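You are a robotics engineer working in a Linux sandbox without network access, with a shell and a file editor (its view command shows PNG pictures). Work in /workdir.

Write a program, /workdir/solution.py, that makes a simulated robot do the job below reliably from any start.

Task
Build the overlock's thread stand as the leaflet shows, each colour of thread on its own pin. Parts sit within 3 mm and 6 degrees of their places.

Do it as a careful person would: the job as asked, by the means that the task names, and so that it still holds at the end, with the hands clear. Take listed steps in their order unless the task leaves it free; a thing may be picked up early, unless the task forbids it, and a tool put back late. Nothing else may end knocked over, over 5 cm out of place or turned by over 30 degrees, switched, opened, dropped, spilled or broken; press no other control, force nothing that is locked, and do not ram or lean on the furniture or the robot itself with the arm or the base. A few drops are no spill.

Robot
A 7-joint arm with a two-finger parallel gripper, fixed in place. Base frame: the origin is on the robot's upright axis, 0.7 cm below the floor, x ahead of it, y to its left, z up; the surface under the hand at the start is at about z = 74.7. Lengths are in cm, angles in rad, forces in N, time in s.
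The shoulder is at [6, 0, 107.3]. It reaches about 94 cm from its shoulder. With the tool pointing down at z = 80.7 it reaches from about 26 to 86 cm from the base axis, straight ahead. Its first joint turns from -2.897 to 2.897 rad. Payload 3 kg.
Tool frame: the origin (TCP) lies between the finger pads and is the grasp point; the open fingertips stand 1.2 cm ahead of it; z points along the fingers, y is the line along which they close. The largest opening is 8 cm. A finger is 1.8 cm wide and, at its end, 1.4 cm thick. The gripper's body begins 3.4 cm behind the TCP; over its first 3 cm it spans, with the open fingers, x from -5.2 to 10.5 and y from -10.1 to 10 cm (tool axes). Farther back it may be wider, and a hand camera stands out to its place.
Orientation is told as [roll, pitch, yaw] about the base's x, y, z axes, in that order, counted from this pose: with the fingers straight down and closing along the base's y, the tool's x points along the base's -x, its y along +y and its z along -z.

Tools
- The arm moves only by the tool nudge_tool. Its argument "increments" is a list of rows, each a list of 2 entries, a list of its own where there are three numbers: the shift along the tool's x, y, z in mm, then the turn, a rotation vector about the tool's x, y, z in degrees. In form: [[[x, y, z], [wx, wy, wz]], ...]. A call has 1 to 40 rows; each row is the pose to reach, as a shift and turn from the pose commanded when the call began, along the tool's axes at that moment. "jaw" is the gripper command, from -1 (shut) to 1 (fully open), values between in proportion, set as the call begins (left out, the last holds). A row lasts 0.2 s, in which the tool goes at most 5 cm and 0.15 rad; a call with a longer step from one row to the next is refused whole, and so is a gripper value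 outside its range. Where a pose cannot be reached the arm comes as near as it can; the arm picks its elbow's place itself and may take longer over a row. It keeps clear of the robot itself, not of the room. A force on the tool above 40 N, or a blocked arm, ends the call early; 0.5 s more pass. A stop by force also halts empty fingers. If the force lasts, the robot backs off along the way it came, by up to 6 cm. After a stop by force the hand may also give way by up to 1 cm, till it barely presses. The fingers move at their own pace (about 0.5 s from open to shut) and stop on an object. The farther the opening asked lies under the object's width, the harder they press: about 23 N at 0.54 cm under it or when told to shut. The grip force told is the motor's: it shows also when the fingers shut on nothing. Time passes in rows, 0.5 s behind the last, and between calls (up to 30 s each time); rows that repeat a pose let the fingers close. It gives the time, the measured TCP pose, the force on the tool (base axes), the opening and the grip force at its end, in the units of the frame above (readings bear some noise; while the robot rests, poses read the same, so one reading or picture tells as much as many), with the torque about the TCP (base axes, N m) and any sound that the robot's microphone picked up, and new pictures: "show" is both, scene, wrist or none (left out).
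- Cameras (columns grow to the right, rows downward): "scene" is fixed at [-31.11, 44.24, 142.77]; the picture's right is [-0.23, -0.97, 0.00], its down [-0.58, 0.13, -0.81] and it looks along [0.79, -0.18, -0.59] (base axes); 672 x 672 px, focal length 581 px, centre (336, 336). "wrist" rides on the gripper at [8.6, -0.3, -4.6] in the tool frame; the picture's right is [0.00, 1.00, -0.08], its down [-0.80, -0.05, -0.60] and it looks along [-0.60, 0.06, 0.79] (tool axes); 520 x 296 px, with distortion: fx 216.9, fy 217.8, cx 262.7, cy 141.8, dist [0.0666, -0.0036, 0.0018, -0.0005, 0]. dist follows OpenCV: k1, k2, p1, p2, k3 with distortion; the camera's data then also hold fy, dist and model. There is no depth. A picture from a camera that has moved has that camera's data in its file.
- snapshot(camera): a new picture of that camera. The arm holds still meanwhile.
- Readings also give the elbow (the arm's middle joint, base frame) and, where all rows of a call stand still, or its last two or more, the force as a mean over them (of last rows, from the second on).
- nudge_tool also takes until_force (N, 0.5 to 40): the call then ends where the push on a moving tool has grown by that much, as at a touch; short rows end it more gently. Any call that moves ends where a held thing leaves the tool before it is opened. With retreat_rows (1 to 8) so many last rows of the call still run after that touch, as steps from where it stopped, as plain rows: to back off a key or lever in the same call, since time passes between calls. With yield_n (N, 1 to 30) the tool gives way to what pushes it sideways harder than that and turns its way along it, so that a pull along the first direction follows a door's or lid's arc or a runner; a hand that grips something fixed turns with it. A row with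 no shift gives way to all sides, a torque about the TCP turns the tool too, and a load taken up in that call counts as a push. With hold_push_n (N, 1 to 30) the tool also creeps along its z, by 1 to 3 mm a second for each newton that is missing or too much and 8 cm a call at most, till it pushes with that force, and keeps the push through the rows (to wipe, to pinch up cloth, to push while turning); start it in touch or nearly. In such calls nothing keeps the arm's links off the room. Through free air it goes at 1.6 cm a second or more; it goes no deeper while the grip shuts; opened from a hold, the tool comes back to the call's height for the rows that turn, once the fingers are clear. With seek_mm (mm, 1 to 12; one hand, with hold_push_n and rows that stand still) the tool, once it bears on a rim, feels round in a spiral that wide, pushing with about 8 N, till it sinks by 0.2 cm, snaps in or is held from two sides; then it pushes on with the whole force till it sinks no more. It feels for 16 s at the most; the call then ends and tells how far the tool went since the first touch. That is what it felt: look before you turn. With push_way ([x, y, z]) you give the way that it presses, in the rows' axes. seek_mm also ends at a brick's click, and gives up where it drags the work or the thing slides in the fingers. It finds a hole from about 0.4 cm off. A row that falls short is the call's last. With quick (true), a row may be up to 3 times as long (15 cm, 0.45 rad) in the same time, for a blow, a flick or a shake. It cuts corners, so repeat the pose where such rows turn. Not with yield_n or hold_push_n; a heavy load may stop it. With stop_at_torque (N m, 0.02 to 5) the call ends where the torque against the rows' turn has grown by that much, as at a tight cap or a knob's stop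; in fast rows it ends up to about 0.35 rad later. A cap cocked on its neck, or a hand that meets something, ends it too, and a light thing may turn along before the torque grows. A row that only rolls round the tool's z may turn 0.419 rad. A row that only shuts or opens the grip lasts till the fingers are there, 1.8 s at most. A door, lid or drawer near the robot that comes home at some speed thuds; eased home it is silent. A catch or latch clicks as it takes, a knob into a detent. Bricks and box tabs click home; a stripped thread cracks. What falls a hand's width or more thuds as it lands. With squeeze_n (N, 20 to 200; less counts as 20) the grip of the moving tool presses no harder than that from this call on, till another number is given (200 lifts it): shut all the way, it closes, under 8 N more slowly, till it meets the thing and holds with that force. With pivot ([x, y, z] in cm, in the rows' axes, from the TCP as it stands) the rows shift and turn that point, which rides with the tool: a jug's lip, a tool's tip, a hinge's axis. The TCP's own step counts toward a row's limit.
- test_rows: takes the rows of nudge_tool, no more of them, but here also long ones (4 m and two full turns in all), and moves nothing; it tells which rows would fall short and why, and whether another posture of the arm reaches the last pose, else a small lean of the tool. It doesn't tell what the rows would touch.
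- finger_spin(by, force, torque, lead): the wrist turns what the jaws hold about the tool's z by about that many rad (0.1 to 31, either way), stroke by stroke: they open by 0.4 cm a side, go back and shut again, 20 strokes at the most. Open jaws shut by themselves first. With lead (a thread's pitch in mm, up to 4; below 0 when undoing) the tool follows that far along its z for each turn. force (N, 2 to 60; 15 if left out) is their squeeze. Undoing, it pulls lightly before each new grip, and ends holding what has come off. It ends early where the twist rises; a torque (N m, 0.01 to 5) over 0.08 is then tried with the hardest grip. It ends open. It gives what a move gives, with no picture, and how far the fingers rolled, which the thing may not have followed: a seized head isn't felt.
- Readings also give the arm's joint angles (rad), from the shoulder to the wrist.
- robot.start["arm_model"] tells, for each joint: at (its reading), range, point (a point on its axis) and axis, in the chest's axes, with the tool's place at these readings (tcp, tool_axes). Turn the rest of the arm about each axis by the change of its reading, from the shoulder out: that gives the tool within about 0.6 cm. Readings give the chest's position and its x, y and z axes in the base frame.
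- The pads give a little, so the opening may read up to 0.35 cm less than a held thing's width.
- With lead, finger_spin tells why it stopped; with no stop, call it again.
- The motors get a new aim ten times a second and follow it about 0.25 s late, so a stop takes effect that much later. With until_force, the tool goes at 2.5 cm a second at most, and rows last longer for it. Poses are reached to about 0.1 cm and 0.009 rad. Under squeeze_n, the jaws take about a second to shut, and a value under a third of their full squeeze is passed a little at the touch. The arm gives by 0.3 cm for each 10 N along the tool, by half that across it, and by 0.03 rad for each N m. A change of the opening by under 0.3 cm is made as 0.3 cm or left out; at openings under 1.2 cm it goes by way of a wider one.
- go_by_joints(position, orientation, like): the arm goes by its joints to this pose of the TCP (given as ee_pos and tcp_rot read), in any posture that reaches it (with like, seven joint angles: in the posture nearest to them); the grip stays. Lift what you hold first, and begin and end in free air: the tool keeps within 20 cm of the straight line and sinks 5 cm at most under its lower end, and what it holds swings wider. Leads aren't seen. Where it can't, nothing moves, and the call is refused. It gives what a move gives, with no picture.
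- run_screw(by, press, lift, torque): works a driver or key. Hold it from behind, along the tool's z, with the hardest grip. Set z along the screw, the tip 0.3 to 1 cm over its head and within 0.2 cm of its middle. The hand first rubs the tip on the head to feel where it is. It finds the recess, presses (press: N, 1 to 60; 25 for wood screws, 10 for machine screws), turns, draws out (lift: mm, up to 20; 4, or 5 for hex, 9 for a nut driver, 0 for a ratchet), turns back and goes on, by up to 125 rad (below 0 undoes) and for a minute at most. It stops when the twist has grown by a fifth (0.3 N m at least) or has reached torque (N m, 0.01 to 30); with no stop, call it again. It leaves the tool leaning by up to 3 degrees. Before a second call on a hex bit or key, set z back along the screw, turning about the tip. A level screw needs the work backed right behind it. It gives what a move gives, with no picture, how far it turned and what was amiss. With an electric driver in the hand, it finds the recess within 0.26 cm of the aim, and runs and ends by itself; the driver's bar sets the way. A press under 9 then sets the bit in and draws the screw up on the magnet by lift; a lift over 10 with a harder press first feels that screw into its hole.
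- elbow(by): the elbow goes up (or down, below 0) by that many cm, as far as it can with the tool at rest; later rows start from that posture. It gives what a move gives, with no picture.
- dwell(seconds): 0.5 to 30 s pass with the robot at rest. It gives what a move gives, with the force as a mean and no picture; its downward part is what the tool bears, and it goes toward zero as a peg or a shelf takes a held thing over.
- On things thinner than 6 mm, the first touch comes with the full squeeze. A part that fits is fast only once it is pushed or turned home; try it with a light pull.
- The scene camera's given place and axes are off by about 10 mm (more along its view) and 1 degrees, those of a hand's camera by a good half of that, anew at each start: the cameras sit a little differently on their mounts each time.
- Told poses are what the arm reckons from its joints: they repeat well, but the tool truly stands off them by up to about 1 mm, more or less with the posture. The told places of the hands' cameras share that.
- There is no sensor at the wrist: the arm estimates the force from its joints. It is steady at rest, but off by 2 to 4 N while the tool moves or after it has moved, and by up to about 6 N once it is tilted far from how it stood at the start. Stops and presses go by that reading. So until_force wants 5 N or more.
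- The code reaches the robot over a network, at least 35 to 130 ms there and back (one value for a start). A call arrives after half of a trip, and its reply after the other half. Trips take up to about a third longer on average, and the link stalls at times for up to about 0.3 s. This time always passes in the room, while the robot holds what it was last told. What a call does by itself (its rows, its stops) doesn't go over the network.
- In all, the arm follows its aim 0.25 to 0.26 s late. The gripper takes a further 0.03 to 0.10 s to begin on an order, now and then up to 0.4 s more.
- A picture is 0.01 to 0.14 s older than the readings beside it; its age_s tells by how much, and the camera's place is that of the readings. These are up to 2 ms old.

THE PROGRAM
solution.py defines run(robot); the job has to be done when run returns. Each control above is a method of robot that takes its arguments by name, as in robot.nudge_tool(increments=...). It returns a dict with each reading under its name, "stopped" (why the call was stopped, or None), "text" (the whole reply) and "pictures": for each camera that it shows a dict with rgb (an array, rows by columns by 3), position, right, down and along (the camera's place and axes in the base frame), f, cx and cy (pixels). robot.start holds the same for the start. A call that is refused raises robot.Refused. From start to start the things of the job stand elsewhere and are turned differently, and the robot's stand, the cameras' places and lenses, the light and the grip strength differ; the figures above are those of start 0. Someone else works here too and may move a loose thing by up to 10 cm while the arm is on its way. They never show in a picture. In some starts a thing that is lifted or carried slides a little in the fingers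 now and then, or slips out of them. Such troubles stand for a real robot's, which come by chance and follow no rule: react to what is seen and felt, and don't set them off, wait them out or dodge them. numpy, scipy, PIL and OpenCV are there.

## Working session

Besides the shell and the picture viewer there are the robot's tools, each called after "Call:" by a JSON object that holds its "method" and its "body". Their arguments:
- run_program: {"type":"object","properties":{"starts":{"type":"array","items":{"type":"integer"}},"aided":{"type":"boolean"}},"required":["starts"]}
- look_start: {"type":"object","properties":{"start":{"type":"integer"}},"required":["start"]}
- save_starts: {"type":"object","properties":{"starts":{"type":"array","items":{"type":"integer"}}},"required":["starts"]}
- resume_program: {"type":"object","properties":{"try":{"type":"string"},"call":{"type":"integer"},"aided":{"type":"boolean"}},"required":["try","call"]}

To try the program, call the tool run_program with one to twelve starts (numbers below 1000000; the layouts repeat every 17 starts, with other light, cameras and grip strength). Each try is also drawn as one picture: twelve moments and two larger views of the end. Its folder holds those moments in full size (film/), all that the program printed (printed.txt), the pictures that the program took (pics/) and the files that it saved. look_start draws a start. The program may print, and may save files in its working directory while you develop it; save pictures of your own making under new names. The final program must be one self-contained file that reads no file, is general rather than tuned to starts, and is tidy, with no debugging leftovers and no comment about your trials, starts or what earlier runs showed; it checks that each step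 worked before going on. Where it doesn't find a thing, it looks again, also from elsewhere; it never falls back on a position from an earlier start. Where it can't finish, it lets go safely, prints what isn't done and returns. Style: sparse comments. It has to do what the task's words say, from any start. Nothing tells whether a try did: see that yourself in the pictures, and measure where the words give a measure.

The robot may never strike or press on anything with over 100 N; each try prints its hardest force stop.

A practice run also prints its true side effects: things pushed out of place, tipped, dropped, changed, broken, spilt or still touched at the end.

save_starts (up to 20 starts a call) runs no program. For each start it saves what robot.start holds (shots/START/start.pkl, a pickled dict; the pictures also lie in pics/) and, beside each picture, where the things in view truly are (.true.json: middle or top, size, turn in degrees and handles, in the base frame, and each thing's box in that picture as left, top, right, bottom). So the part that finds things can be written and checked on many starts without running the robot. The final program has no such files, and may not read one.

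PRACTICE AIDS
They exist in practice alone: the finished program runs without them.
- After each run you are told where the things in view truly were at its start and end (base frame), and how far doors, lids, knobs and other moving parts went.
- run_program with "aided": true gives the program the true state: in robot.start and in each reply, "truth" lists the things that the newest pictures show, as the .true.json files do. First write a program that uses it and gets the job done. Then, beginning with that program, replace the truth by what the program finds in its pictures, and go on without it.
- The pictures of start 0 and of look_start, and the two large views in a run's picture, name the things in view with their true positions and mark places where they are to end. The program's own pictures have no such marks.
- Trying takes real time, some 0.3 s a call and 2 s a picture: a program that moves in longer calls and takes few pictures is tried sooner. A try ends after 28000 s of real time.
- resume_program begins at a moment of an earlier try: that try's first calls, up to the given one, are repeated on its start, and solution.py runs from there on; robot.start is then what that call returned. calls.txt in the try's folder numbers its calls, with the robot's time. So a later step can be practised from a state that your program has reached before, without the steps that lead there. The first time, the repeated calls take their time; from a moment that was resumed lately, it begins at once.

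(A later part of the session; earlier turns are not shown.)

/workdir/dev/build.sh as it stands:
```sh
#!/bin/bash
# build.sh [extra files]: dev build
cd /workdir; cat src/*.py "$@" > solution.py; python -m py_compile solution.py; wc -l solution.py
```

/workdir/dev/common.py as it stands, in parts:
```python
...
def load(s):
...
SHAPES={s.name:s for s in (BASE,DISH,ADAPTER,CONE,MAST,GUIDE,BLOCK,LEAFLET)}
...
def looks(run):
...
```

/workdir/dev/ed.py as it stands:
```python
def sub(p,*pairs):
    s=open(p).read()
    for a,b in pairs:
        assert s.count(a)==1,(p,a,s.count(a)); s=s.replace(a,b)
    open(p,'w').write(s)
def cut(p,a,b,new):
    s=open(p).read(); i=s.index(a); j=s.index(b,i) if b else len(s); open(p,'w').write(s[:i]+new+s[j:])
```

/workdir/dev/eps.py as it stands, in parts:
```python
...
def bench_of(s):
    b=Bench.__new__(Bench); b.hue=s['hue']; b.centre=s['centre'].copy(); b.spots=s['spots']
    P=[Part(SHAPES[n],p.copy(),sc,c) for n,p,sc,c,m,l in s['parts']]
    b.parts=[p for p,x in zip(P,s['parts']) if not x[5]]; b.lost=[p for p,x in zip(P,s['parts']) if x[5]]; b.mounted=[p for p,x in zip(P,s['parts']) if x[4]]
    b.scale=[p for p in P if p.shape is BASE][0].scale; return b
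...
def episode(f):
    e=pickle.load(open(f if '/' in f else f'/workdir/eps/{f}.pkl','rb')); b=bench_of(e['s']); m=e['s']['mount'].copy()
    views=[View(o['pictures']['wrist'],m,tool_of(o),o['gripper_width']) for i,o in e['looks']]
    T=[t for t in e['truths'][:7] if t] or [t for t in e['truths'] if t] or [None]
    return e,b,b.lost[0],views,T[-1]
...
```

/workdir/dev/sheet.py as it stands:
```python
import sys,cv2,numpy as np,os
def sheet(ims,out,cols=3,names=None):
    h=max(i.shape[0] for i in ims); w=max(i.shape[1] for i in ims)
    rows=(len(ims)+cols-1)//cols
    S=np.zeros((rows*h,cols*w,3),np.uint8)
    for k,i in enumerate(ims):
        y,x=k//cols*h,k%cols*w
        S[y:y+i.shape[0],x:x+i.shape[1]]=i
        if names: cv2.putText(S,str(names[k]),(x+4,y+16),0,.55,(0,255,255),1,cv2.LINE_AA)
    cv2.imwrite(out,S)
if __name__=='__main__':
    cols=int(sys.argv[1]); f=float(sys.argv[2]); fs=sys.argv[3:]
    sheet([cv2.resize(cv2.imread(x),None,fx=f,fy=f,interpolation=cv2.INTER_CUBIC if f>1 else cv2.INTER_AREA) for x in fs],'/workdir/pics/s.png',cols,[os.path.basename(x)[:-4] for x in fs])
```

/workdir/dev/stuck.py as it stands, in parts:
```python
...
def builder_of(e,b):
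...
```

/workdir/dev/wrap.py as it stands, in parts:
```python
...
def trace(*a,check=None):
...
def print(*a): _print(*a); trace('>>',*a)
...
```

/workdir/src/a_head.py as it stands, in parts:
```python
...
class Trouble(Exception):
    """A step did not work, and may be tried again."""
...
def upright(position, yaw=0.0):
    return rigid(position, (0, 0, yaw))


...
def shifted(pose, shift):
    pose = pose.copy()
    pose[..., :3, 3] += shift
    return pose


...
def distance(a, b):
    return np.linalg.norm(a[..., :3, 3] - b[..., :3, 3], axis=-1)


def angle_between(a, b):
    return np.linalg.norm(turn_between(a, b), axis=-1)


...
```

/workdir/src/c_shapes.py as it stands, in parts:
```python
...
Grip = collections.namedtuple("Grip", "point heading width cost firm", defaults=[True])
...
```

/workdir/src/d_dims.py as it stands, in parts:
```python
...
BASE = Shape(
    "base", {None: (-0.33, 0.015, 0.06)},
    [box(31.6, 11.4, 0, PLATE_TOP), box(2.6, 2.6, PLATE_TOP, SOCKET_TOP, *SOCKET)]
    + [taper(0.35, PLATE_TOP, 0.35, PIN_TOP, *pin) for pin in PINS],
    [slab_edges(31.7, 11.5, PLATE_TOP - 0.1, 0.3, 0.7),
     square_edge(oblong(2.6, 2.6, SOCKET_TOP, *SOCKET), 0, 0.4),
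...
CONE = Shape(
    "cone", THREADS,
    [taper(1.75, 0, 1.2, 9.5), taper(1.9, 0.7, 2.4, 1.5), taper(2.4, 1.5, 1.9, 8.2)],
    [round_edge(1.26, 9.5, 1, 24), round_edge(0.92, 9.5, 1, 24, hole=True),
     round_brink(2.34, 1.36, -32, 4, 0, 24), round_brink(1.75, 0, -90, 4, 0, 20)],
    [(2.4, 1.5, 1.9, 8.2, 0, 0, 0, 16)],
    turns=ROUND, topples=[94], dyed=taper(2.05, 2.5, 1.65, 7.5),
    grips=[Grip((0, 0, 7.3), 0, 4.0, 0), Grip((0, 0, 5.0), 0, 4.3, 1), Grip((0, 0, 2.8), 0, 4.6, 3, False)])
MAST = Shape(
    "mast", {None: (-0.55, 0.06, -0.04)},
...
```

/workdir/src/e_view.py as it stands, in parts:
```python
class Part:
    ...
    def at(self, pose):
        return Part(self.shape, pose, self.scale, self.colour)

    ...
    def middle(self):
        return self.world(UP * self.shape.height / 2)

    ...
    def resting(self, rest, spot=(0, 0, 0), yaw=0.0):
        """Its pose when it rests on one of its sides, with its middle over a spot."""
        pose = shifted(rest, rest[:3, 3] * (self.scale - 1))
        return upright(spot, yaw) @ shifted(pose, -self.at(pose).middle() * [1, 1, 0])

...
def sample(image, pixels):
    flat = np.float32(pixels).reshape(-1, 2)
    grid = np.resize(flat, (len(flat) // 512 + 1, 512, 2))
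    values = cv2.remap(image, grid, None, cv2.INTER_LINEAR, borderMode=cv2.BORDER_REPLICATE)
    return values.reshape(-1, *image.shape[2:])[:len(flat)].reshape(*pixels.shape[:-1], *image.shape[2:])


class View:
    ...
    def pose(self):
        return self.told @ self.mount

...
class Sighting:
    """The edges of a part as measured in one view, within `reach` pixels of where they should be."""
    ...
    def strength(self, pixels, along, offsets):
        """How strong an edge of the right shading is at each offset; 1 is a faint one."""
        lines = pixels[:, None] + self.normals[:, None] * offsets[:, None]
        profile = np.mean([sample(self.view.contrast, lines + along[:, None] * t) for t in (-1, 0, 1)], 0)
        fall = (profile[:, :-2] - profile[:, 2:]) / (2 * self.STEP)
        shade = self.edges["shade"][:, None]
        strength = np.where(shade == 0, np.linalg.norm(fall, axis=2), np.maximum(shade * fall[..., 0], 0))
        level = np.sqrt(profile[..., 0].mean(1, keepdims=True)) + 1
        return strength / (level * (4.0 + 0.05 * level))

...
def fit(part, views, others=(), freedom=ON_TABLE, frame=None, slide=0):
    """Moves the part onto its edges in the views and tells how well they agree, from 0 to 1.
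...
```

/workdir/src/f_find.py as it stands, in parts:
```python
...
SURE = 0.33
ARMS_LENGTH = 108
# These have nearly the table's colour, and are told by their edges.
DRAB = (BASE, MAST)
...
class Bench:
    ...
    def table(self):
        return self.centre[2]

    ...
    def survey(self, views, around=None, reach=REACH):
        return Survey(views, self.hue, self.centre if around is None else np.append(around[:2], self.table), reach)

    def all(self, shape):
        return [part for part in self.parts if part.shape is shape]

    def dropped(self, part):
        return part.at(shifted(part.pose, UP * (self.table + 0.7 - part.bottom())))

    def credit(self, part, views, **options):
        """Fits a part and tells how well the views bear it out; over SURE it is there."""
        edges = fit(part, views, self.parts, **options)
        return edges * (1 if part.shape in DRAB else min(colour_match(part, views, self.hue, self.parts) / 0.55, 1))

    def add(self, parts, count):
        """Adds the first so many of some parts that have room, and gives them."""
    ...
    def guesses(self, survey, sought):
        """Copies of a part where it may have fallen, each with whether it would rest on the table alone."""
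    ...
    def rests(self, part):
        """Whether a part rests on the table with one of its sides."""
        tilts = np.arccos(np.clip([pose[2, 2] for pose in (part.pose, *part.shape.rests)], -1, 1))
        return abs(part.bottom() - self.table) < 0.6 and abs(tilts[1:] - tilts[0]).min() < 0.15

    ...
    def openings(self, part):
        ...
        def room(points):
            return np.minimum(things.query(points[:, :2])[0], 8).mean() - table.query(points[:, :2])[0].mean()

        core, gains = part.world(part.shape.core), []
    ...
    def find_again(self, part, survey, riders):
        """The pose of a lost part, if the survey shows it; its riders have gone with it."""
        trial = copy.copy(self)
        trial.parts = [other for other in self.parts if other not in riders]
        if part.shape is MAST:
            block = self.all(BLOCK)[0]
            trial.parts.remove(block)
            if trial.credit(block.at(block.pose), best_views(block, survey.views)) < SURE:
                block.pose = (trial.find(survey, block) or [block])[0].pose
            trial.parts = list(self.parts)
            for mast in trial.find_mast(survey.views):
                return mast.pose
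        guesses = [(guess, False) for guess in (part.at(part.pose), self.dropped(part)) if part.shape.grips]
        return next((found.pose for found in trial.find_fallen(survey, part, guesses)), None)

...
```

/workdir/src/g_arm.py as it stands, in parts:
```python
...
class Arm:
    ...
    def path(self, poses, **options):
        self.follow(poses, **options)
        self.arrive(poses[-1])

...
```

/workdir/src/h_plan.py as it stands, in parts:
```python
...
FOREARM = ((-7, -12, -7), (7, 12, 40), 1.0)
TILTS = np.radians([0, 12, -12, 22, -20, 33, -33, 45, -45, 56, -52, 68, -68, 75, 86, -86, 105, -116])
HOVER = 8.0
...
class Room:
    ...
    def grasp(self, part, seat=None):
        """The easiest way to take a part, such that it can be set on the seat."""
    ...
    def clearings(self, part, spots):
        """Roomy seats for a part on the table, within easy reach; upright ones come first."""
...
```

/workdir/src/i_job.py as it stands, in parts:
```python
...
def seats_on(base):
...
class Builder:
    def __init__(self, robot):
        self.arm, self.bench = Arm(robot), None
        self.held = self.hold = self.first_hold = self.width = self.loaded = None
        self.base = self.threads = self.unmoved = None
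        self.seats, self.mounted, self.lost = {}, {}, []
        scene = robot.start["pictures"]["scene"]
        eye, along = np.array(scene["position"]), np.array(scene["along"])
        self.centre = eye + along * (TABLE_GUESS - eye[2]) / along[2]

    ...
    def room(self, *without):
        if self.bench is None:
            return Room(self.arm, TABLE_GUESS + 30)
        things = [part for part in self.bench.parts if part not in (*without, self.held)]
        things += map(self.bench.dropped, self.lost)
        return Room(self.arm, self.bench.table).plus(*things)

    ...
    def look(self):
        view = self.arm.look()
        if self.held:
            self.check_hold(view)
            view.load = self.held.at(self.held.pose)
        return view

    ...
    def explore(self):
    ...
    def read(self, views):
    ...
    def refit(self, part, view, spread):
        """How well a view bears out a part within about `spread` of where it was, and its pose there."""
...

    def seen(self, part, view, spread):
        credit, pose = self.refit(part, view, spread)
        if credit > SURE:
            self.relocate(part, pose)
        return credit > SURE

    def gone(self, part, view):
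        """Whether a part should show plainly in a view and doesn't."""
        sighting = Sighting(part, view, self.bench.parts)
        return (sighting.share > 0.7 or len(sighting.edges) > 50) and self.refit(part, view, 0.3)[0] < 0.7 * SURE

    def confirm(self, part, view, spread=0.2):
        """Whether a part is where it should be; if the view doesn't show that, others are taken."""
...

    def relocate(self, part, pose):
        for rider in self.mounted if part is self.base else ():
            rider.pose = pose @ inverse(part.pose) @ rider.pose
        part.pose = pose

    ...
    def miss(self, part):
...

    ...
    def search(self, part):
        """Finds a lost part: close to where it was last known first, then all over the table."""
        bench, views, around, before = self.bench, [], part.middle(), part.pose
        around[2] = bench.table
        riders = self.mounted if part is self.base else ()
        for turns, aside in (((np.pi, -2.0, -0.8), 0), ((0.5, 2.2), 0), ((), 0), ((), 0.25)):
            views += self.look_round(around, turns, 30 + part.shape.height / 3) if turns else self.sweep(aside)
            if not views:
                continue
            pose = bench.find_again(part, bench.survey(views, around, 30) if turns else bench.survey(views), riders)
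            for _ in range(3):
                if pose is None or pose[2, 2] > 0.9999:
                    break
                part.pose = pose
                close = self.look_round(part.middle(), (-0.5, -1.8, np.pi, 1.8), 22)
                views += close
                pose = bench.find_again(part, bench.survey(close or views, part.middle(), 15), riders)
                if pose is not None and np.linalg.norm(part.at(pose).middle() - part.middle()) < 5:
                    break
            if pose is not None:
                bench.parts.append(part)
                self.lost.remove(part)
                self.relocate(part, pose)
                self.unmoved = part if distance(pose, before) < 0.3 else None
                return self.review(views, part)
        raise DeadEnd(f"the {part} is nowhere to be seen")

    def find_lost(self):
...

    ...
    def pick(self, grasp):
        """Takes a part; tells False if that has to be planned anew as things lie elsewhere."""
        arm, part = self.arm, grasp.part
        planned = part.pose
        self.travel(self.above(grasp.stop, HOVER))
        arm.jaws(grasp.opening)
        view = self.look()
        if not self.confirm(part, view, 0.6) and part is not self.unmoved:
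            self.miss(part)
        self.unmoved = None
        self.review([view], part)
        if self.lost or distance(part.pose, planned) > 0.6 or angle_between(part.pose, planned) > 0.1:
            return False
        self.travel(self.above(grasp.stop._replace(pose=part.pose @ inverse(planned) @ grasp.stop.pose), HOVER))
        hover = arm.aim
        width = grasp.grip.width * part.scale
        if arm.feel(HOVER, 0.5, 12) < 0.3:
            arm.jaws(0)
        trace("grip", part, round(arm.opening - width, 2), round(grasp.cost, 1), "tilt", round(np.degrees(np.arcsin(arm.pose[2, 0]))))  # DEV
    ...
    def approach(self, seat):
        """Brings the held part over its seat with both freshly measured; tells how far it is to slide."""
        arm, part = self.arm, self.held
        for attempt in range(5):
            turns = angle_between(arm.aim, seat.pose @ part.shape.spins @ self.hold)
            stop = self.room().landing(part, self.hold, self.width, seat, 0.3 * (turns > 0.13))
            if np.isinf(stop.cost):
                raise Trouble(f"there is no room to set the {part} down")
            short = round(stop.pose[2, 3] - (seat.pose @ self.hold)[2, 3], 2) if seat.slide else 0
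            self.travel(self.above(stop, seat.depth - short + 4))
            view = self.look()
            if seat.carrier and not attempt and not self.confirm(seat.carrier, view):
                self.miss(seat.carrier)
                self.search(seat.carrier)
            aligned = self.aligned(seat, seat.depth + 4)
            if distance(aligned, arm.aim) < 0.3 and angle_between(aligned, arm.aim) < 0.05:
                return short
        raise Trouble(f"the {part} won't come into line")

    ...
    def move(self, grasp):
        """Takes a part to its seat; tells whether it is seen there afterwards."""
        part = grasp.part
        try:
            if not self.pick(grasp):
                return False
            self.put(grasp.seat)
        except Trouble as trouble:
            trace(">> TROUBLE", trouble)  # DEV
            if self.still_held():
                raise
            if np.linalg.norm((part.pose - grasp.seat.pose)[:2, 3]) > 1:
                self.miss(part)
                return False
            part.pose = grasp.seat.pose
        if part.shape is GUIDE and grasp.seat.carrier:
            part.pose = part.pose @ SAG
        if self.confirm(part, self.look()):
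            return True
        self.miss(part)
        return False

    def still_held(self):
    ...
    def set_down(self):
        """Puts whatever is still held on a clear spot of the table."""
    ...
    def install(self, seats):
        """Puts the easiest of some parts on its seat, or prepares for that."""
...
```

```bash
cd /workdir/dev; cat > far.py <<'EOF'
import common
from stuck import *
run='024_start128'; st,L=pickle.load(open(f'/workdir/runs/{run}/log.pkl','rb')); S=pickle.load(open(f'/workdir/runs/{run}/states.pkl','rb')); del L
s=S[min(i for i in S if i>=319)]
common.TILTS=np.append(TILTS,np.radians([136,-140]))
for extra in ([],[Grip((0,0,1.3),0,4.6,4,False),Grip((0,0,9.0),0,2.5,4,False)],[Grip((0,0,0.8),0,4.6,4,False)]):
  CONE.grips=CONE.grips[:3]+extra
  for dx in (0,-1,-2,-3,-4,-6):
    b=bench_of(s); B=builder_of(dict(start=st,s=s),b)
    p=[c for c in b.all(CONE) if c.colour=='white'][0]
    p.pose=p.resting(CONE.rests[1],(99.1+dx,-4.3,b.table),0.05)
    print(len(extra),dx,p.middle(),p.pose[:3,3]); t0=time.time()
    try:
        for i in range(6):
            B.install({p:B.seats[CONE][3]})
            if p in B.mounted: break
    except DeadEnd as e: print('  DEAD',round(time.time()-t0)); continue
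    break
EOF
python far.py; cd ..; grep -h "grip .*cone" runs/01[789]_*/log.txt runs/02[14]*/log.txt | awk '{print $NF}' | sort -n | uniq -c | tr '\n' ';'; grep -h -B0 "hold .*cone.*SLID" runs/01[789]_*/log.txt runs/02[14]*/log.txt | head -30 | cut -c1-110
```

```text
0 0 [99.1   -4.3   76.505] [94.018 -4.554 76.861]
  DEAD 1
0 -1 [98.1   -4.3   76.505] [93.018 -4.554 76.861]
  DEAD 1
0 -2 [97.1   -4.3   76.505] [92.018 -4.554 76.861]
  DEAD 1
0 -3 [96.1   -4.3   76.505] [91.018 -4.554 76.861]
  shove [ 2.8 -1.   0. ] cost 25.4 z [ 0.6 -0.  -0.8] at [-8.4  0.   3.1] axis [ 1.   0.  -0.1]
  DEAD 2
0 -4 [95.1   -4.3   76.505] [90.018 -4.554 76.861]
  shove [ 2.8 -1.   0. ] cost 18.4 z [ 0.4 -0.  -0.9] at [-8.3 -0.   1.7] axis [ 1.   0.  -0.1]
  DEAD 2
0 -6 [93.1   -4.3   76.505] [88.018 -4.554 76.861]
  shove [ 2.8 -1.   0. ] cost 13.0 z [ 0.2 -0.  -1. ] at [-7.9  1.1  2.7] axis [ 1.   0.  -0.1]
  DEAD 3
2 0 [99.1   -4.3   76.505] [94.018 -4.554 76.861]
  DEAD 1
2 -1 [98.1   -4.3   76.505] [93.018 -4.554 76.861]
  DEAD 1
2 -2 [97.1   -4.3   76.505] [92.018 -4.554 76.861]
  DEAD 1
2 -3 [96.1   -4.3   76.505] [91.018 -4.554 76.861]
  shove [ 2.8 -1.   0. ] cost 25.4 z [ 0.6 -0.  -0.8] at [-8.4  0.   3.1] axis [ 1.   0.  -0.1]
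  DEAD 2
2 -4 [95.1   -4.3   76.505] [90.018 -4.554 76.861]
  move mast cost 0.5 (0, 0, 18.5) z [ 0.2 -0.1 -1. ] up 1.0 
  move white cone cost 11.7 (0, 0, 1.3) z [ 0.4  0.  -0.9] up -0.1 
  move white cone cost 8.4 (0, 0, 7.3) z [-0.2  0.2 -0.9] up 1.0 SEAT
1 0 [99.1   -4.3   76.505] [94.018 -4.554 76.861]
  DEAD 2
1 -1 [98.1   -4.3   76.505] [93.018 -4.554 76.861]
  DEAD 1
1 -2 [97.1   -4.3   76.505] [92.018 -4.554 76.861]
  DEAD 1
1 -3 [96.1   -4.3   76.505] [91.018 -4.554 76.861]
  move mast cost 0.5 (0, 0, 18.5) z [ 0.2 -0.1 -1. ] up 1.0 
  move white cone cost 11.8 (0, 0, 0.8) z [ 0.4  0.  -0.9] up -0.1 
  move white cone cost 8.4 (0, 0, 7.3) z [-0.2  0.2 -0.9] up 1.0 SEAT
      7 -20;      6 -19;      2 -15;      9 -12;      5 -8;      1 -6;    128 0;      1 failed;      2 8;      9 12;      4 22;      1 26;      5 33;      1 39;      1 42;      6 45;      1 56;      1 68;688 hold yellow cone 0.2 0.23 61 SLID 1 | err [-0.07 -0.01  0.7 ] tilt 0.1/7
--
766 hold yellow cone 0.39 0.46 39 SLID 5 | err [-0.03  0.09  0.21] tilt 0.7/7
--
791 hold yellow cone 0.29 0.3 39 SLID 4 | err [-0.    0.11  0.39] tilt 0.4/8
--
504 hold red cone 0.67 0.69 38 SLID 8 | err [-0.05 -0.06 -0.1 ] tilt 0.1/0
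--
583 hold white cone 0.34 0.58 64 SLID 11 | err [ 0.01 -0.03 -0.07] tilt 0.4/1
--
554 hold white cone 0.54 0.63 39 SLID 6 | err [ 0.06 -0.08 -0.07] tilt 94.3/94
--
412 hold blue cone 0.67 0.68 37 SLID 8 | err [-0.09 -0.1  -0.17] tilt 0.1/3
--
434 hold blue cone 0.59 0.62 40 SLID 6 | err [-0.21 -0.13 -0.11] tilt 0.5/5
--
504 hold white cone 0.55 0.55 74 SLID 7 | err [-0.07 -0.    0.05] tilt 0.7/2
--
279 hold yellow cone 0.68 0.71 33 SLID 6 | err [-0.07  0.06  0.17] tilt 0.2/0
--
342 hold white cone 0.58 0.59 38 SLID 6 | err [-0.1   0.02  0.11] tilt 0.3/0
--
304 hold red cone 0.72 0.74 37 SLID 9 | err [ 0.02  0.01 -0.06] tilt 0.1/0
--
326 hold white cone 0.53 0.59 38 SLID 9 | err [-0.02  0.    0.16] tilt 0.2/0
--
280 hold red cone 0.61 0.67 35 SLID 10 | err [-0.04  0.03 -0.07] tilt 0.2/0
--
334 hold red cone 0.72 0.72 41 SLID 9 | err [ 0.07 -0.1  -0.07] tilt 0.3/0
--
```

```bash
cd /workdir/dev; cat > basetest.py <<'EOF'
import common,re,os
from common import *
old=Sighting.strength
def mk(mode):
    def strength(self, pixels, along, offsets):
        lines = pixels[:, None] + self.normals[:, None] * offsets[:, None]
        profile = np.mean([sample(self.view.contrast, lines + along[:, None] * t) for t in (-1, 0, 1)], 0)
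        fall = (profile[:, :-2] - profile[:, 2:]) / (2 * self.STEP)
        shade = self.edges["shade"][:, None]
        if mode==1: fall[...,0]*= shade*fall[...,0]>=0
        strength=np.linalg.norm(fall,axis=2)
        level = np.sqrt(profile[..., 0].mean(1, keepdims=True)) + 1
        return strength / (level * (4.0 + 0.05 * level))
    return strength
V=[old,mk(1)]
for d in sorted(sum([glob.glob(f'/workdir/runs/{p}*') for p in sys.argv[1:]],[])):
    run=os.path.basename(d); idx={int(m[1]) for m in re.finditer(r'^(\d+) seen base',open(d+'/log.txt').read(),re.M)}
    R=[]
    for k in looks(run):
        if k.i not in idx: continue
        row=[]
        for f in V:
            Sighting.strength=f; p0=k.base.pose
            c=fit(k.base,[k.view],k.parts,(.2,.2,0,0,0,.2/31.6,0),slide=4); e=k.base.pose[:2,3]
            fs=[]
            for sh in ((1.5,1.5,0),(-3,2,0),(0,-4,0)):
                k.base.pose=shifted(p0,sh); fs.append(fit(k.base,[k.view],k.parts,(.2,.2,0,0,0,.2/31.6,0),slide=4))
            k.base.pose=p0; row.append([c,max(fs),*e])
        R.append(row)
    R=np.array(R); R=R[R[:,0,0]>0.01]
    print(run,'cred',R[:,:,0].mean(0).round(2),'min',R[:,:,0].min(0).round(2),'false',R[:,:,1].mean(0).round(2),'sd',np.linalg.norm(R[:,:,2:].std(0),axis=1).round(3),'diff',np.linalg.norm(R[:,0,2:]-R[:,1,2:],axis=1).mean().round(3),flush=True)
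EOF
timeout 550 python basetest.py 021 024 018_start4[0-5]
```

```text
018_start40 cred [0.65 0.67] min [0.47 0.53] false [0.2  0.23] sd [0.056 0.061] diff 0.005
018_start41 cred [0.63 0.65] min [0.37 0.39] false [0.24 0.27] sd [0.049 0.041] diff 0.011
018_start42 cred [0.69 0.7 ] min [0.49 0.5 ] false [0.33 0.35] sd [0.051 0.051] diff 0.002
018_start43 cred [0.64 0.65] min [0.46 0.46] false [0.29 0.31] sd [0.061 0.057] diff 0.004
018_start44 cred [0.6  0.62] min [0.42 0.42] false [0.15 0.16] sd [0.048 0.048] diff 0.003
018_start45 cred [0.45 0.45] min [0.3  0.31] false [0.14 0.15] sd [0.115 0.114] diff 0.002
021_start63 cred [0.56 0.58] min [0.41 0.42] false [0.26 0.27] sd [0.045 0.075] diff 0.018
021_start64 cred [0.57 0.59] min [0.35 0.42] false [0.13 0.15] sd [0.044 0.043] diff 0.004
021_start65 cred [0.53 0.54] min [0.4 0.4] false [0.13 0.13] sd [0.075 0.075] diff 0.002
021_start66 cred [0.62 0.63] min [0.45 0.46] false [0.29 0.3 ] sd [0.06  0.057] diff 0.004
021_start67 cred [0.67 0.67] min [0.43 0.42] false [0.2  0.22] sd [0.052 0.052] diff 0.001
021_start68 cred [0.55 0.55] min [0.41 0.42] false [0.17 0.19] sd [0.056 0.051] diff 0.005
021_start69 cred [0.57 0.59] min [0.41 0.46] false [0.22 0.26] sd [0.055 0.055] diff 0.003
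021_start70 cred [0.71 0.72] min [0.46 0.47] false [0.39 0.39] sd [0.051 0.045] diff 0.006
021_start73 cred [0.49 0.5 ] min [0.36 0.37] false [0.1  0.11] sd [0.034 0.034] diff 0.002
021_start80 cred [0.62 0.65] min [0.43 0.44] false [0.29 0.31] sd [0.035 0.034] diff 0.002
021_start82 cred [0.57 0.59] min [0.37 0.39] false [0.14 0.14] sd [0.031 0.031] diff 0.002
021_start83 cred [0.56 0.57] min [0.39 0.4 ] false [0.28 0.27] sd [0.034 0.035] diff 0.002
024_start128 cred [0.54 0.56] min [0.37 0.4 ] false [0.19 0.21] sd [0.041 0.04 ] diff 0.002
024_start129 cred [0.39 0.43] min [0.07 0.23] false [0.12 0.14] sd [0.135 0.109] diff 0.021
```

```bash
cd /workdir/dev; cat eps.py; ls ../eps | wc -l; cat drop.py; cat > ridertest.py <<'EOF'
import common,re,os
from eps import *
for d in sorted(sum([glob.glob(f'/workdir/runs/{p}*') for p in sys.argv[1:]],[])):
    run=os.path.basename(d); idx={int(m[1]) for m in re.finditer(r'^(\d+) seen base',open(d+'/log.txt').read(),re.M)}
    R=[]
    for k in looks(run):
        if k.i not in idx or not k.mounted: continue
        b=bench_of(k.s); b.parts=k.parts; row=[]
        for sh in ((0,0,0),(1.5,1.5,0),(-3,2,0),(0,-4,0)):
            P=[p.pose for p in k.mounted+[k.base]]
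            for p in k.mounted+[k.base]: p.pose=shifted(p.pose,sh)
            cs=[]
            for p in k.mounted:
                q=p.pose; cs.append(b.credit(p,[k.view],freedom=(.1,.1,0,0,0,.01,0),slide=3)); p.pose=q
            row.append(max(cs))
            for p,q in zip(k.mounted+[k.base],P): p.pose=q
        R.append(row)
    R=np.array(R); print(run[4:],'true',(R[:,0]*100).astype(int),'false',np.sort((R[:,1:]*100).astype(int).ravel())[-4:],flush=True)
EOF
timeout 550 python ridertest.py 021_start6[3479] 021_start70 024 018_start4[0-5]
```

```text
from common import *
import common,os
NAMES={'base':'thread stand base','dish':'cone dish','adapter':'cone adapter','cone':'overlock cone','mast':'square mast','guide arm':'thread guide arm',"mast's block":'mast block'}
def bench_of(s):
    b=Bench.__new__(Bench); b.hue=s['hue']; b.centre=s['centre'].copy(); b.spots=s['spots']
    P=[Part(SHAPES[n],p.copy(),sc,c) for n,p,sc,c,m,l in s['parts']]
    b.parts=[p for p,x in zip(P,s['parts']) if not x[5]]; b.lost=[p for p,x in zip(P,s['parts']) if x[5]]; b.mounted=[p for p,x in zip(P,s['parts']) if x[4]]
    b.scale=[p for p in P if p.shape is BASE][0].scale; return b
def collect(run):
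    st,L=pickle.load(open(f'/workdir/runs/{run}/log.pkl','rb')); S=pickle.load(open(f'/workdir/runs/{run}/states.pkl','rb')); out=[]; cur=None
    for i,s in S.items():
        if s is None or isinstance(L[i-1][2],str) or 'wrist' not in L[i-1][2]['pictures']: continue
        lost=[x for x in s['parts'] if x[5]]
        key=lost and (lost[0][0],lost[0][1].tobytes())
        if not key: cur=None; continue
        if cur is None or cur['key']!=key: cur=dict(key=key,run=run,i=i,s=s,looks=[],start={k:v for k,v in st.items()}); out.append(cur)
        if len(cur['looks'])<17: cur['looks'].append((i,L[i-1][2]))
    for e in out:
        b=bench_of(e['s']); p=b.lost[0]; T=[]
        for i,o in e['looks']:
            c=[t for t in o['truth'] if t['name']==NAMES[p.shape.name] and min([np.linalg.norm(q.middle()-t['centre']) for q in b.all(p.shape)]+[9])>1.5]
            T.append(min(c,key=lambda t:np.linalg.norm((p.middle()-t['centre'])[:2])) if c else None)
        e['truths']=T
        pickle.dump(e,open(f"/workdir/eps/{run}_{e['i']:04d}.pkl",'wb'))
def episode(f):
    e=pickle.load(open(f if '/' in f else f'/workdir/eps/{f}.pkl','rb')); b=bench_of(e['s']); m=e['s']['mount'].copy()
    views=[View(o['pictures']['wrist'],m,tool_of(o),o['gripper_width']) for i,o in e['looks']]
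    T=[t for t in e['truths'][:7] if t] or [t for t in e['truths'] if t] or [None]
    return e,b,b.lost[0],views,T[-1]
if __name__=='__main__':
    os.makedirs('/workdir/eps',exist_ok=True)
    for r in sys.argv[1:]: collect(r)
230


# ---- practice harness: lets go of parts on the way, to exercise the recovery
_CHANCE={'dish':.3,'adapter':.3,'cone':.5,'mast':1,'guide arm':1}; _MOST={'dish':2,'adapter':2,'cone':3,'mast':3,'guide arm':1}
_RNG=[None]; _DROPS=collections.Counter()
_travel=Builder.travel; _put=Builder.put
def _put2(b,seat):
    if _RNG[0] is None: _RNG[0]=np.random.default_rng(int(abs(b.centre).sum()*1e4))
    n=b.held.shape.name
    b._drop=bool(seat.carrier) and _DROPS[n]<_MOST[n] and _RNG[0].random()<_CHANCE[n]
    return _put(b,seat)
def _travel2(b,stop):
    if not (b.held and getattr(b,'_drop',0)): return _travel(b,stop)
    b._drop=False; _DROPS[b.held.shape.name]+=1; r=_RNG[0]; arm=b.arm; share=r.uniform(0.05,.9)
    if b.held.shape is MAST and _DROPS['mast']!=2:
        arm.line(shifted(arm.aim,(*r.normal(size=2)*.25,r.uniform(0,8)))); arm.jaws(b.width+.5); trace('>> DROP',b.held,'lift'); arm.jaws(0)
        raise Trouble('dropped')
    def swing(q):
        del arm.swing
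        p0=arm.aim[:3,3].copy(); arm.swing(arm.q+share*(q-arm.q))
        way=unit(unit((arm.aim[:3,3]-p0)*[1,1,0])*.3+r.normal(size=3)*[1,1,0])
        goal=rigid(turn=np.cross(UP,way)*r.uniform(0,.05 if b.held.shape is MAST else .2))@arm.aim; goal[:3,3]=arm.aim[:3,3]
        arm.line(goal); arm.jaws(b.width+.5); trace('>> DROP',b.held,round(share,2)); arm.jaws(0)
        raise Trouble('dropped')
    arm.swing=swing
    try: _travel(b,stop)
    finally: arm.__dict__.pop('swing',None)
Builder.travel=_travel2; Builder.put=_put2
MOST_MOVES=70
def _skip(b,part):
    trace('>> SKIP',part,[t for t in _TRUTH[0] if t['name']==_NAMES[part.shape.name] and (t['tilt']>3 or part.shape in (MAST,GUIDE))])
    seat=b.seats[CONE][b.threads.index(part.colour)] if part.shape is CONE else b.free_seats(part.shape)[0]
    b.mounted={part:seat,**b.mounted}
_search=Builder.search; _make_room=Builder.make_room
def _search2(b,part):
    try: _search(b,part)
    except DeadEnd:
        if part.shape in (MAST,GUIDE,BASE): raise
        b.lost.remove(part); b.bench.parts.append(part); seen={}
        for n,k,o in _LOG[-70:]:
            for t in o['truth'] if not isinstance(o,str) and o.get('pictures') else ():
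                if t['name']==_NAMES[part.shape.name] and min(np.linalg.norm(p.middle()-t['centre']) for p in b.bench.all(part.shape) if p is not part)>1: seen=t
        part.pose=upright(np.array(seen.get('centre',[0,-90,0]))-UP*part.shape.height/2); _skip(b,part)
def _make_room2(b,seats):
    try: _make_room(b,seats)
    except DeadEnd:
        part=list(seats)[0]
        if part.shape in (MAST,GUIDE): raise
        trace('>> UNREACHABLE'); _skip(b,part)
Builder.search=_search2; Builder.make_room=_make_room2
start40 true [85 54 83  8 83 87 90 72 88 67 89 91 88 86 93 84 83 86 89 72 79] false [38 39 45 66]
start41 true [90 69 82 66 69 85 81 88 79 86 86 86 86 39 88 89 86 88 82 93 41 63] false [26 34 49 51]
start42 true [86 73 85 72  0 88 88 87 79 89 88 89 90 91 89 90 75 79 89] false [26 29 46 52]
start43 true [85 86 71  0 87 72 86 79 88 84 89 88 58 87 79 89 94  0  0 92 94 92 75] false [30 34 50 53]
start44 true [78 82 59 78 89 94 50 89 77 90 97 89 90 85 83 89 88 71 87] false [37 40 47 47]
start45 true [78 86 69 81 91 96 79 96 88 93 90 93 92 92 55 77 82 73 77 80] false [29 31 33 34]
start63 true [87 74 89 76 85 87 88 87 67 86 90 43 86 89 88 89 90 90 90] false [22 23 28 35]
start64 true [89  0 81  0 79 56 87 86 85 86 86 88 69 86 87 67 93 84 86 87 88 85 88 84] false [24 30 47 50]
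start67 true [88  0 89  0 89 88 78 88 70 89 88 78 87 34 91 83 88 34 86 87 86 85] false [27 29 30 55]
start69 true [89 70 43  0 80 81 87 82 90 84 87 81 89 94 88 89 88 90 76 94  0 93 54 74 79] false [40 40 53 55]
start70 true [83 83 68 83 84 81 90 80 91 81 88 74 88 91 78 96 93 91 52 86 86 87 86] false [26 39 52 53]
start128 true [91 74 84 67 83 63 86 77 90 90 91 86 91 89 70 93 80 90 91 94 93 87 86 86 84] false [47 47 49 79]
start129 true [77 54 81 67 81 88 83 83 67 89 78 88 91 81 91 87 87 90 87 74 93 92] false [32 33 36 43]
```

```bash
cd /workdir; cat > /tmp/e.py <<'EOF'
import sys; sys.path.insert(0,'dev')
from ed import *
sub('src/i_job.py',
('''    def seen(self, part, view, spread):
        credit, pose = self.refit(part, view, spread)
        if credit > SURE:
            self.relocate(part, pose)
        return credit > SURE
''','''    def riders(self, part):
        return self.mounted if part is self.base else ()

    def vouched_for(self, part, view):
        """Whether a view plainly shows one of the things that are mounted on a part."""
        return any(self.refit(rider, view, 0.1)[0] > 2 * SURE for rider in self.riders(part))

    def seen(self, part, view, spread):
        credit, pose = self.refit(part, view, spread)
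        if credit > SURE:
            self.relocate(part, pose)
        return credit > SURE or self.vouched_for(part, view)
'''),
('''        return (sighting.share > 0.7 or len(sighting.edges) > 50) and self.refit(part, view, 0.3)[0] < 0.7 * SURE
''','''        plain = sighting.share > 0.7 or len(sighting.edges) > 50
        return plain and self.refit(part, view, 0.3)[0] < 0.7 * SURE and not self.vouched_for(part, view)
'''),
('''    def relocate(self, part, pose):
        for rider in self.mounted if part is self.base else ():
''','''    def expect(self, part, view, spread=0.2):
        """Counts a part as lost unless it is seen, or a search has just found it in this very place."""
        if not self.confirm(part, view, spread) and part not in self.unmoved:
            self.miss(part)
        self.unmoved.discard(part)

    def relocate(self, part, pose):
        for rider in self.riders(part):
'''),
('''        bench, views, around, before = self.bench, [], part.middle(), part.pose
        around[2] = bench.table
        riders = self.mounted if part is self.base else ()
''','''        bench, views, before, riders = self.bench, [], part.pose, self.riders(part)
        around = np.append(part.middle()[:2], bench.table)
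'''),
('''                self.unmoved = part if distance(pose, before) < 0.3 else None
''','''                if distance(pose, before) < 0.3:
                    self.unmoved.add(part)
'''),
('''        if not self.confirm(part, view, 0.6) and part is not self.unmoved:
            self.miss(part)
        self.unmoved = None
''','''        self.expect(part, view, 0.6)
'''),
('''            if seat.carrier and not attempt and not self.confirm(seat.carrier, view):
                self.miss(seat.carrier)
                self.search(seat.carrier)
''','''            if seat.carrier and not attempt:
                self.expect(seat.carrier, view)
            if seat.carrier in self.lost:
                raise Trouble(f"the {seat.carrier} was not seen")
'''),
('''        self.base = self.threads = self.unmoved = None
        self.seats, self.mounted, self.lost = {}, {}, []
''','''        self.base = self.threads = None
        self.seats, self.mounted, self.lost, self.unmoved = {}, {}, [], set()
'''),
('''        if self.confirm(part, self.look()):
            return True
        self.miss(part)
        return False
''','''        self.expect(part, self.look())
        return part not in self.lost
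'''))
sub('src/f_find.py',
('''        guesses = [(guess, False) for guess in (part.at(part.pose), self.dropped(part)) if part.shape.grips]
''','''        guesses = [(part.at(part.pose), not part.shape.grips)] + [(self.dropped(part), False)] * bool(part.shape.grips)
'''))
EOF
python /tmp/e.py; cd dev; cat > baselost.py <<'EOF'
from eps import *
n=0; rng=np.random.default_rng(0)
for f in sorted(glob.glob('/workdir/eps/*.pkl'))[::int(sys.argv[1])]:
    e,b,p,views,t=episode(f); base=b.all(BASE)
    if not base or np.linalg.norm((p.middle()-base[0].middle())[:2])>16: continue
    base=base[0]; true=base.pose; b.parts.remove(base); a=rng.uniform(0,7)
    base.pose=shifted(true@upright((0,0,0),rng.normal()*.2),(7*np.cos(a),7*np.sin(a),0)); t0=time.time()
    pose=b.find_again(base,b.survey(views[:3],base.middle(),30),b.mounted)
    print(f[13:-4],len(b.mounted),len(views),None if pose is None else (distance(pose,true).round(2),angle_between(pose,true).round(3)),round(time.time()-t0),flush=True)
EOF
timeout 500 python baselost.py 3 | sed 's/np.float64//g'
```

```text
017_start14_0292 6 7 ((0.06), (0.0)) 2
017_start14_0558 10 17 ((0.11), (0.002)) 2
017_start30_0309 7 7 ((2.2), (0.005)) 1
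017_start33_0281 6 3 ((0.03), (0.002)) 2
017_start33_0606 12 7 ((0.04), (0.003)) 1
017_start34_0351 9 7 ((0.04), (0.002)) 2
017_start34_0605 12 7 ((0.03), (0.0)) 1
017_start34_0743 13 7 ((0.08), (0.001)) 1
017_start35_0508 11 9 ((0.03), (0.006)) 1
017_start36_0391 9 17 None 1
019_start49_0147 3 3 ((0.02), (0.001)) 1
019_start49_0210 4 3 ((0.04), (0.001)) 1
019_start50_0708 12 3 ((0.02), (0.002)) 1
019_start50_0740 12 4 None 1
019_start50_0849 13 3 ((0.11), (0.002)) 1
019_start52_0128 2 4 None 1
019_start52_0421 8 3 ((0.12), (0.0)) 1
019_start52_0480 9 4 ((0.02), (0.004)) 1
019_start52_0635 12 3 None 1
019_start52_0680 12 3 None 1
019_start53_0271 5 3 ((0.01), (0.001)) 2
019_start53_0561 9 3 ((0.05), (0.005)) 2
019_start53_0894 13 3 None 1
019_start54_0223 4 3 ((0.05), (0.004)) 1
019_start54_0434 8 3 ((0.05), (0.002)) 1
019_start56_0483 9 4 ((0.05), (0.003)) 1
019_start57_0109 1 4 ((0.03), (0.0)) 2
019_start57_0252 5 3 ((0.05), (0.003)) 2
019_start57_0481 7 4 ((0.03), (0.004)) 2
019_start57_0618 9 3 ((0.07), (0.001)) 1
019_start57_0765 11 3 ((0.05), (0.002)) 1
```

```bash
cd /workdir; cat > /tmp/e.py <<'EOF'
import sys; sys.path.insert(0,'dev')
from ed import *
sub('src/f_find.py',
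('''        guesses = [(part.at(part.pose), not part.shape.grips)] + [(self.dropped(part), False)] * bool(part.shape.grips)
''','''        guesses = [(part.at(part.pose), part.shape is BASE)]
        if part.shape is not BASE:
            guesses.append((self.dropped(part), False))
'''),
('''            return np.minimum(things.query(points[:, :2])[0], 8).mean() - table.query(points[:, :2])[0].mean()
''','''            ground = points[:, :2]
            too_far = np.maximum(np.linalg.norm(ground, axis=1) - EASY_REACH, 0)
            return np.mean(np.minimum(things.query(ground)[0], 8) - table.query(ground)[0] - too_far)
'''),
("ARMS_LENGTH = 108\n","EASY_REACH, ARMS_LENGTH = 84, 108\n"))
EOF
python /tmp/e.py; cd dev; cat > chroma.py <<'EOF'
import common,re,os
from eps import *
exec(open('basetest.py').read().split('V=[')[0].split('import *')[1])
V=[old,mk(1)]; R=collections.defaultdict(list)
for d in sorted(sum([glob.glob(f'/workdir/runs/{p}*') for p in sys.argv[1:]],[])):
    run=os.path.basename(d); idx={int(m[1]):m[2] for m in re.finditer(r'^(\d+) seen (?:\w+ (?=cone))?(dish|adapter|cone|mast|guide arm)',open(d+'/log.txt').read(),re.M)}
    for k in looks(run):
        if k.i not in idx: continue
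        b=bench_of(k.s); b.parts=k.parts
        p=min(b.all(SHAPES[idx[k.i]]),key=lambda p:np.linalg.norm((p.pose-k.view.tool)[:2,3])); p0=p.pose; row=[]
        for f in V:
            Sighting.strength=f; fr=(.6,.6,0,0,0,.03,0)
            c=b.credit(p,[k.view],freedom=fr,slide=7); e=p.pose[:2,3]
            p.pose=shifted(p0,(-4,5,0)); c2=b.credit(p,[k.view],freedom=fr,slide=7); p.pose=p0; row.append([c,c2,*e])
        R[idx[k.i]].append(row)
for n,r in R.items():
    r=np.array(r); d=np.linalg.norm(r[:,0,2:]-r[:,1,2:],axis=1)
    print(n,len(r),'cred',r[:,:,0].mean(0),'low',np.sort(r[:,:,0],0)[:6].T.round(2),'false',r[:,:,1].max(0),'diff',d.mean().round(3),np.sort(d)[-3:])
EOF
timeout 550 python chroma.py 021 024
```

```text
adapter 105 cred [0.797 0.803] low [[0.   0.06 0.63 0.65 0.65 0.66]
 [0.   0.   0.65 0.66 0.66 0.67]] false [0.914 0.886] diff 0.017 [0.034 0.093 1.425]
dish 103 cred [0.846 0.847] low [[0.26 0.37 0.55 0.79 0.79 0.79]
 [0.3  0.38 0.56 0.79 0.79 0.79]] false [0.183 0.172] diff 0.001 [0.001 0.002 0.058]
guide arm 49 cred [0.784 0.785] low [[0.67 0.67 0.69 0.69 0.72 0.73]
 [0.68 0.68 0.69 0.7  0.73 0.73]] false [0.479 0.513] diff 0.001 [0.004 0.008 0.012]
cone 381 cred [0.868 0.869] low [[0.   0.43 0.54 0.54 0.54 0.54]
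 [0.   0.43 0.54 0.55 0.55 0.55]] false [0.19  0.272] diff 0.001 [0.005 0.006 0.017]
mast 100 cred [0.718 0.718] low [[0.13 0.54 0.6  0.61 0.61 0.61]
 [0.13 0.54 0.6  0.61 0.61 0.61]] false [0.39 0.39] diff 0.0 [0.001 0.001 0.002]
```

```bash
cd /workdir; cat > /tmp/e.py <<'EOF'
import sys; sys.path.insert(0,'dev')
from ed import *
sub('src/e_view.py',
('''        shade = self.edges["shade"][:, None]
        strength = np.where(shade == 0, np.linalg.norm(fall, axis=2), np.maximum(shade * fall[..., 0], 0))
        level = np.sqrt(profile[..., 0].mean(1, keepdims=True)) + 1
        return strength / (level * (4.0 + 0.05 * level))
''','''        fall[..., 0] *= fall[..., 0] * self.edges["shade"][:, None] >= 0
        level = np.sqrt(profile[..., 0].mean(1, keepdims=True)) + 1
        return np.linalg.norm(fall, axis=2) / (level * (4.0 + 0.05 * level))
'''),
('"""How strong an edge of the right shading is at each offset; 1 is a faint one."""','"""How strong an edge in hue, or of the right shading, is at each offset; 1 is a faint one."""'))
sub('src/d_dims.py',
('''    grips=[Grip((0, 0, 7.3), 0, 4.0, 0), Grip((0, 0, 5.0), 0, 4.3, 1), Grip((0, 0, 2.8), 0, 4.6, 3, False)])
''','''    grips=[Grip((0, 0, 7.3), 0, 4.0, 0), Grip((0, 0, 5.0), 0, 4.3, 1), Grip((0, 0, 2.8), 0, 4.6, 3, False),
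           Grip((0, 0, 1.1), 0, 4.7, 6, False), Grip((0, 0, 9.3), 0, 2.6, 6, False)])
'''))
sub('src/h_plan.py',("105, -116])","105, -116, 136, -140])"))
EOF
python /tmp/e.py; cat > dev/endgrip.py <<'EOF'


def _build(b):
    b.explore(); b.seats=seats_on(b.base); G=list(CONE.grips)
    for k,cone in enumerate(sorted(b.bench.all(CONE),key=lambda c:np.linalg.norm(c.middle()))):
        try:
            CONE.grips=G; room=b.room(cone)
            g=next(g for c in room.clearings(cone,b.bench.spots) if c.pose[2,2]<.5 for g in [room.grasp(cone,c)] if np.isfinite(g.cost))
            trace('>> LAY',b.move(g)); b.find_lost()
            CONE.grips=[G[3+k%2]]; room=b.room(cone)
            gs=[g for c in room.clearings(cone,b.bench.spots) if k>1 or c.pose[2,2]<.5 for g in [room.grasp(cone,c)] if np.isfinite(g.cost)]
            g=gs[0 if k==3 else -1]
            trace('>> END',g.grip,g.seat.pose[2,2],b.move(g)); b.find_lost()
        except (Trouble,StopIteration,IndexError) as e: trace('>> FAIL',repr(e)); b.set_down()
Builder.build=_build
EOF
bash dev/build.sh dev/wrap.py dev/endgrip.py
```

```text
2075 solution.py
```

Call:
{"method": "run_program", "body": {"starts": [58,59], "aided": true}}

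```text
start 58: the program ran to its end; ended at 439 s after 205 calls; force stops 0; side effects: none; picture: runs/025_start58/film.png
truly, at the start (base frame, cm): thread stand base middle [41.6, 61.3, 79.3], turned -44.0 degrees; cone dish middle [19.9, 74.4, 75.4], turned -170.0 degrees; cone adapter middle [21.8, 46.6, 77.0], turned -76.0 degrees; overlock cone middle [39.8, 32.6, 79.9], turned -152.0 degrees; cone dish middle [6.0, 71.3, 75.4], turned 63.0 degrees; cone adapter middle [20.3, 37.7, 77.0], turned 177.0 degrees; overlock cone middle [54.9, 27.3, 79.9], turned -59.0 degrees; cone dish middle [2.1, 53.0, 75.4], turned -29.0 degrees; cone adapter middle [56.3, 18.2, 77.0], turned 65.0 degrees; overlock cone middle [33.1, 40.8, 79.9], turned 72.0 degrees; cone dish middle [13.5, 43.1, 75.4], turned 91.0 degrees; cone adapter middle [51.5, 37.5, 77.0], turned 101.0 degrees; overlock cone middle [73.0, 40.7, 79.9], turned -21.0 degrees; square mast middle [63.8, 48.4, 86.9], turned 124.0 degrees; thread guide arm middle [34.2, 50.8, 76.0], turned -41.0 degrees; mast block middle [63.8, 48.4, 76.4], turned -47.0 degrees
truly, at the end (base frame, cm): thread stand base middle [41.6, 61.3, 79.3], turned -44.0 degrees; cone dish middle [19.9, 74.4, 75.4], turned -170.0 degrees; cone adapter middle [21.8, 46.6, 77.0], turned -76.0 degrees; overlock cone middle [39.8, 32.6, 79.9], turned -151.0 degrees; cone dish middle [6.0, 71.3, 75.4], turned 63.0 degrees; cone adapter middle [20.3, 37.7, 77.0], turned 177.0 degrees; overlock cone middle [11.5, 60.5, 77.2], turned -102.0 degrees; cone dish middle [2.1, 53.0, 75.4], turned -29.0 degrees; cone adapter middle [56.3, 18.2, 77.0], turned 65.0 degrees; overlock cone middle [69.9, 6.3, 77.2],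 turned 12.0 degrees; cone dish middle [13.5, 43.1, 75.4], turned 91.0 degrees; cone adapter middle [51.5, 37.5, 77.0], turned 101.0 degrees; overlock cone middle [65.5, 30.5, 77.2], turned 119.0 degrees; square mast middle [63.8, 48.4, 86.9], turned 124.0 degrees; thread guide arm middle [34.2, 50.8, 76.0], turned -41.0 degrees; mast block middle [63.8, 48.4, 76.4], turned -47.0 degrees
The yellow cone has slipped out.
The yellow cone has to be found again.
The blue cone has to be found again.
The white cone has to be found again.
The thread stand is built.

start 59: the program ran to its end; ended at 390 s after 195 calls; force stops 0; side effects: none; picture: runs/025_start59/film.png
truly, at the start (base frame, cm): thread stand base middle [55.9, 59.4, 78.4], turned -35.0 degrees; cone dish middle [5.3, 56.6, 74.6], turned 24.0 degrees; cone adapter middle [25.0, 73.9, 76.1], turned -92.0 degrees; overlock cone middle [78.7, 21.0, 79.0], turned 74.0 degrees; cone dish middle [33.3, 39.1, 74.6], turned -115.0 degrees; cone adapter middle [20.5, 44.2, 76.1], turned 77.0 degrees; overlock cone middle [72.3, 37.5, 79.0], turned 61.0 degrees; cone dish middle [34.4, 82.0, 74.6], turned 57.0 degrees; cone adapter middle [47.8, 29.2, 76.1], turned 17.0 degrees; overlock cone middle [65.5, 29.2, 79.0], turned 84.0 degrees; cone dish middle [16.6, 73.4, 74.6], turned 177.0 degrees; cone adapter middle [32.3, 67.0, 76.1], turned 18.0 degrees; overlock cone middle [61.2, 19.8, 79.0], turned -160.0 degrees; square mast middle [82.5, 49.7, 85.9], turned 108.0 degrees; thread guide arm middle [47.2, 46.0, 75.1], turned -42.0 degrees
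truly, at the end (base frame, cm): thread stand base middle [55.9, 59.4, 78.4], turned -35.0 degrees; cone dish middle [5.3, 56.6, 74.6], turned 24.0 degrees; cone adapter middle [25.0, 73.9, 76.1], turned -92.0 degrees; overlock cone middle [20.7, 58.0, 79.0], turned 149.0 degrees; cone dish middle [33.3, 39.1, 74.6], turned -115.0 degrees; cone adapter middle [20.5, 44.2, 76.1], turned 77.0 degrees; overlock cone middle [56.4, 24.1, 76.3], turned 19.0 degrees; cone dish middle [34.4, 82.0, 74.6], turned 57.0 degrees; cone adapter middle [47.8, 29.2, 76.1], turned 17.0 degrees; overlock cone middle [65.5, 29.1, 79.0], turned 84.0 degrees; cone dish middle [16.6, 73.4, 74.6], turned 177.0 degrees; cone adapter middle [32.3, 67.0, 76.1], turned 18.0 degrees; overlock cone middle [64.4, 16.3, 76.3], turned -75.0 degrees; square mast middle [82.5, 49.7, 85.9], turned 108.0 degrees; thread guide arm middle [47.2, 46.0, 75.1], turned -42.0 degrees
The blue cone has to be found again.
The blue cone has to be found again.
The thread stand is built.
```

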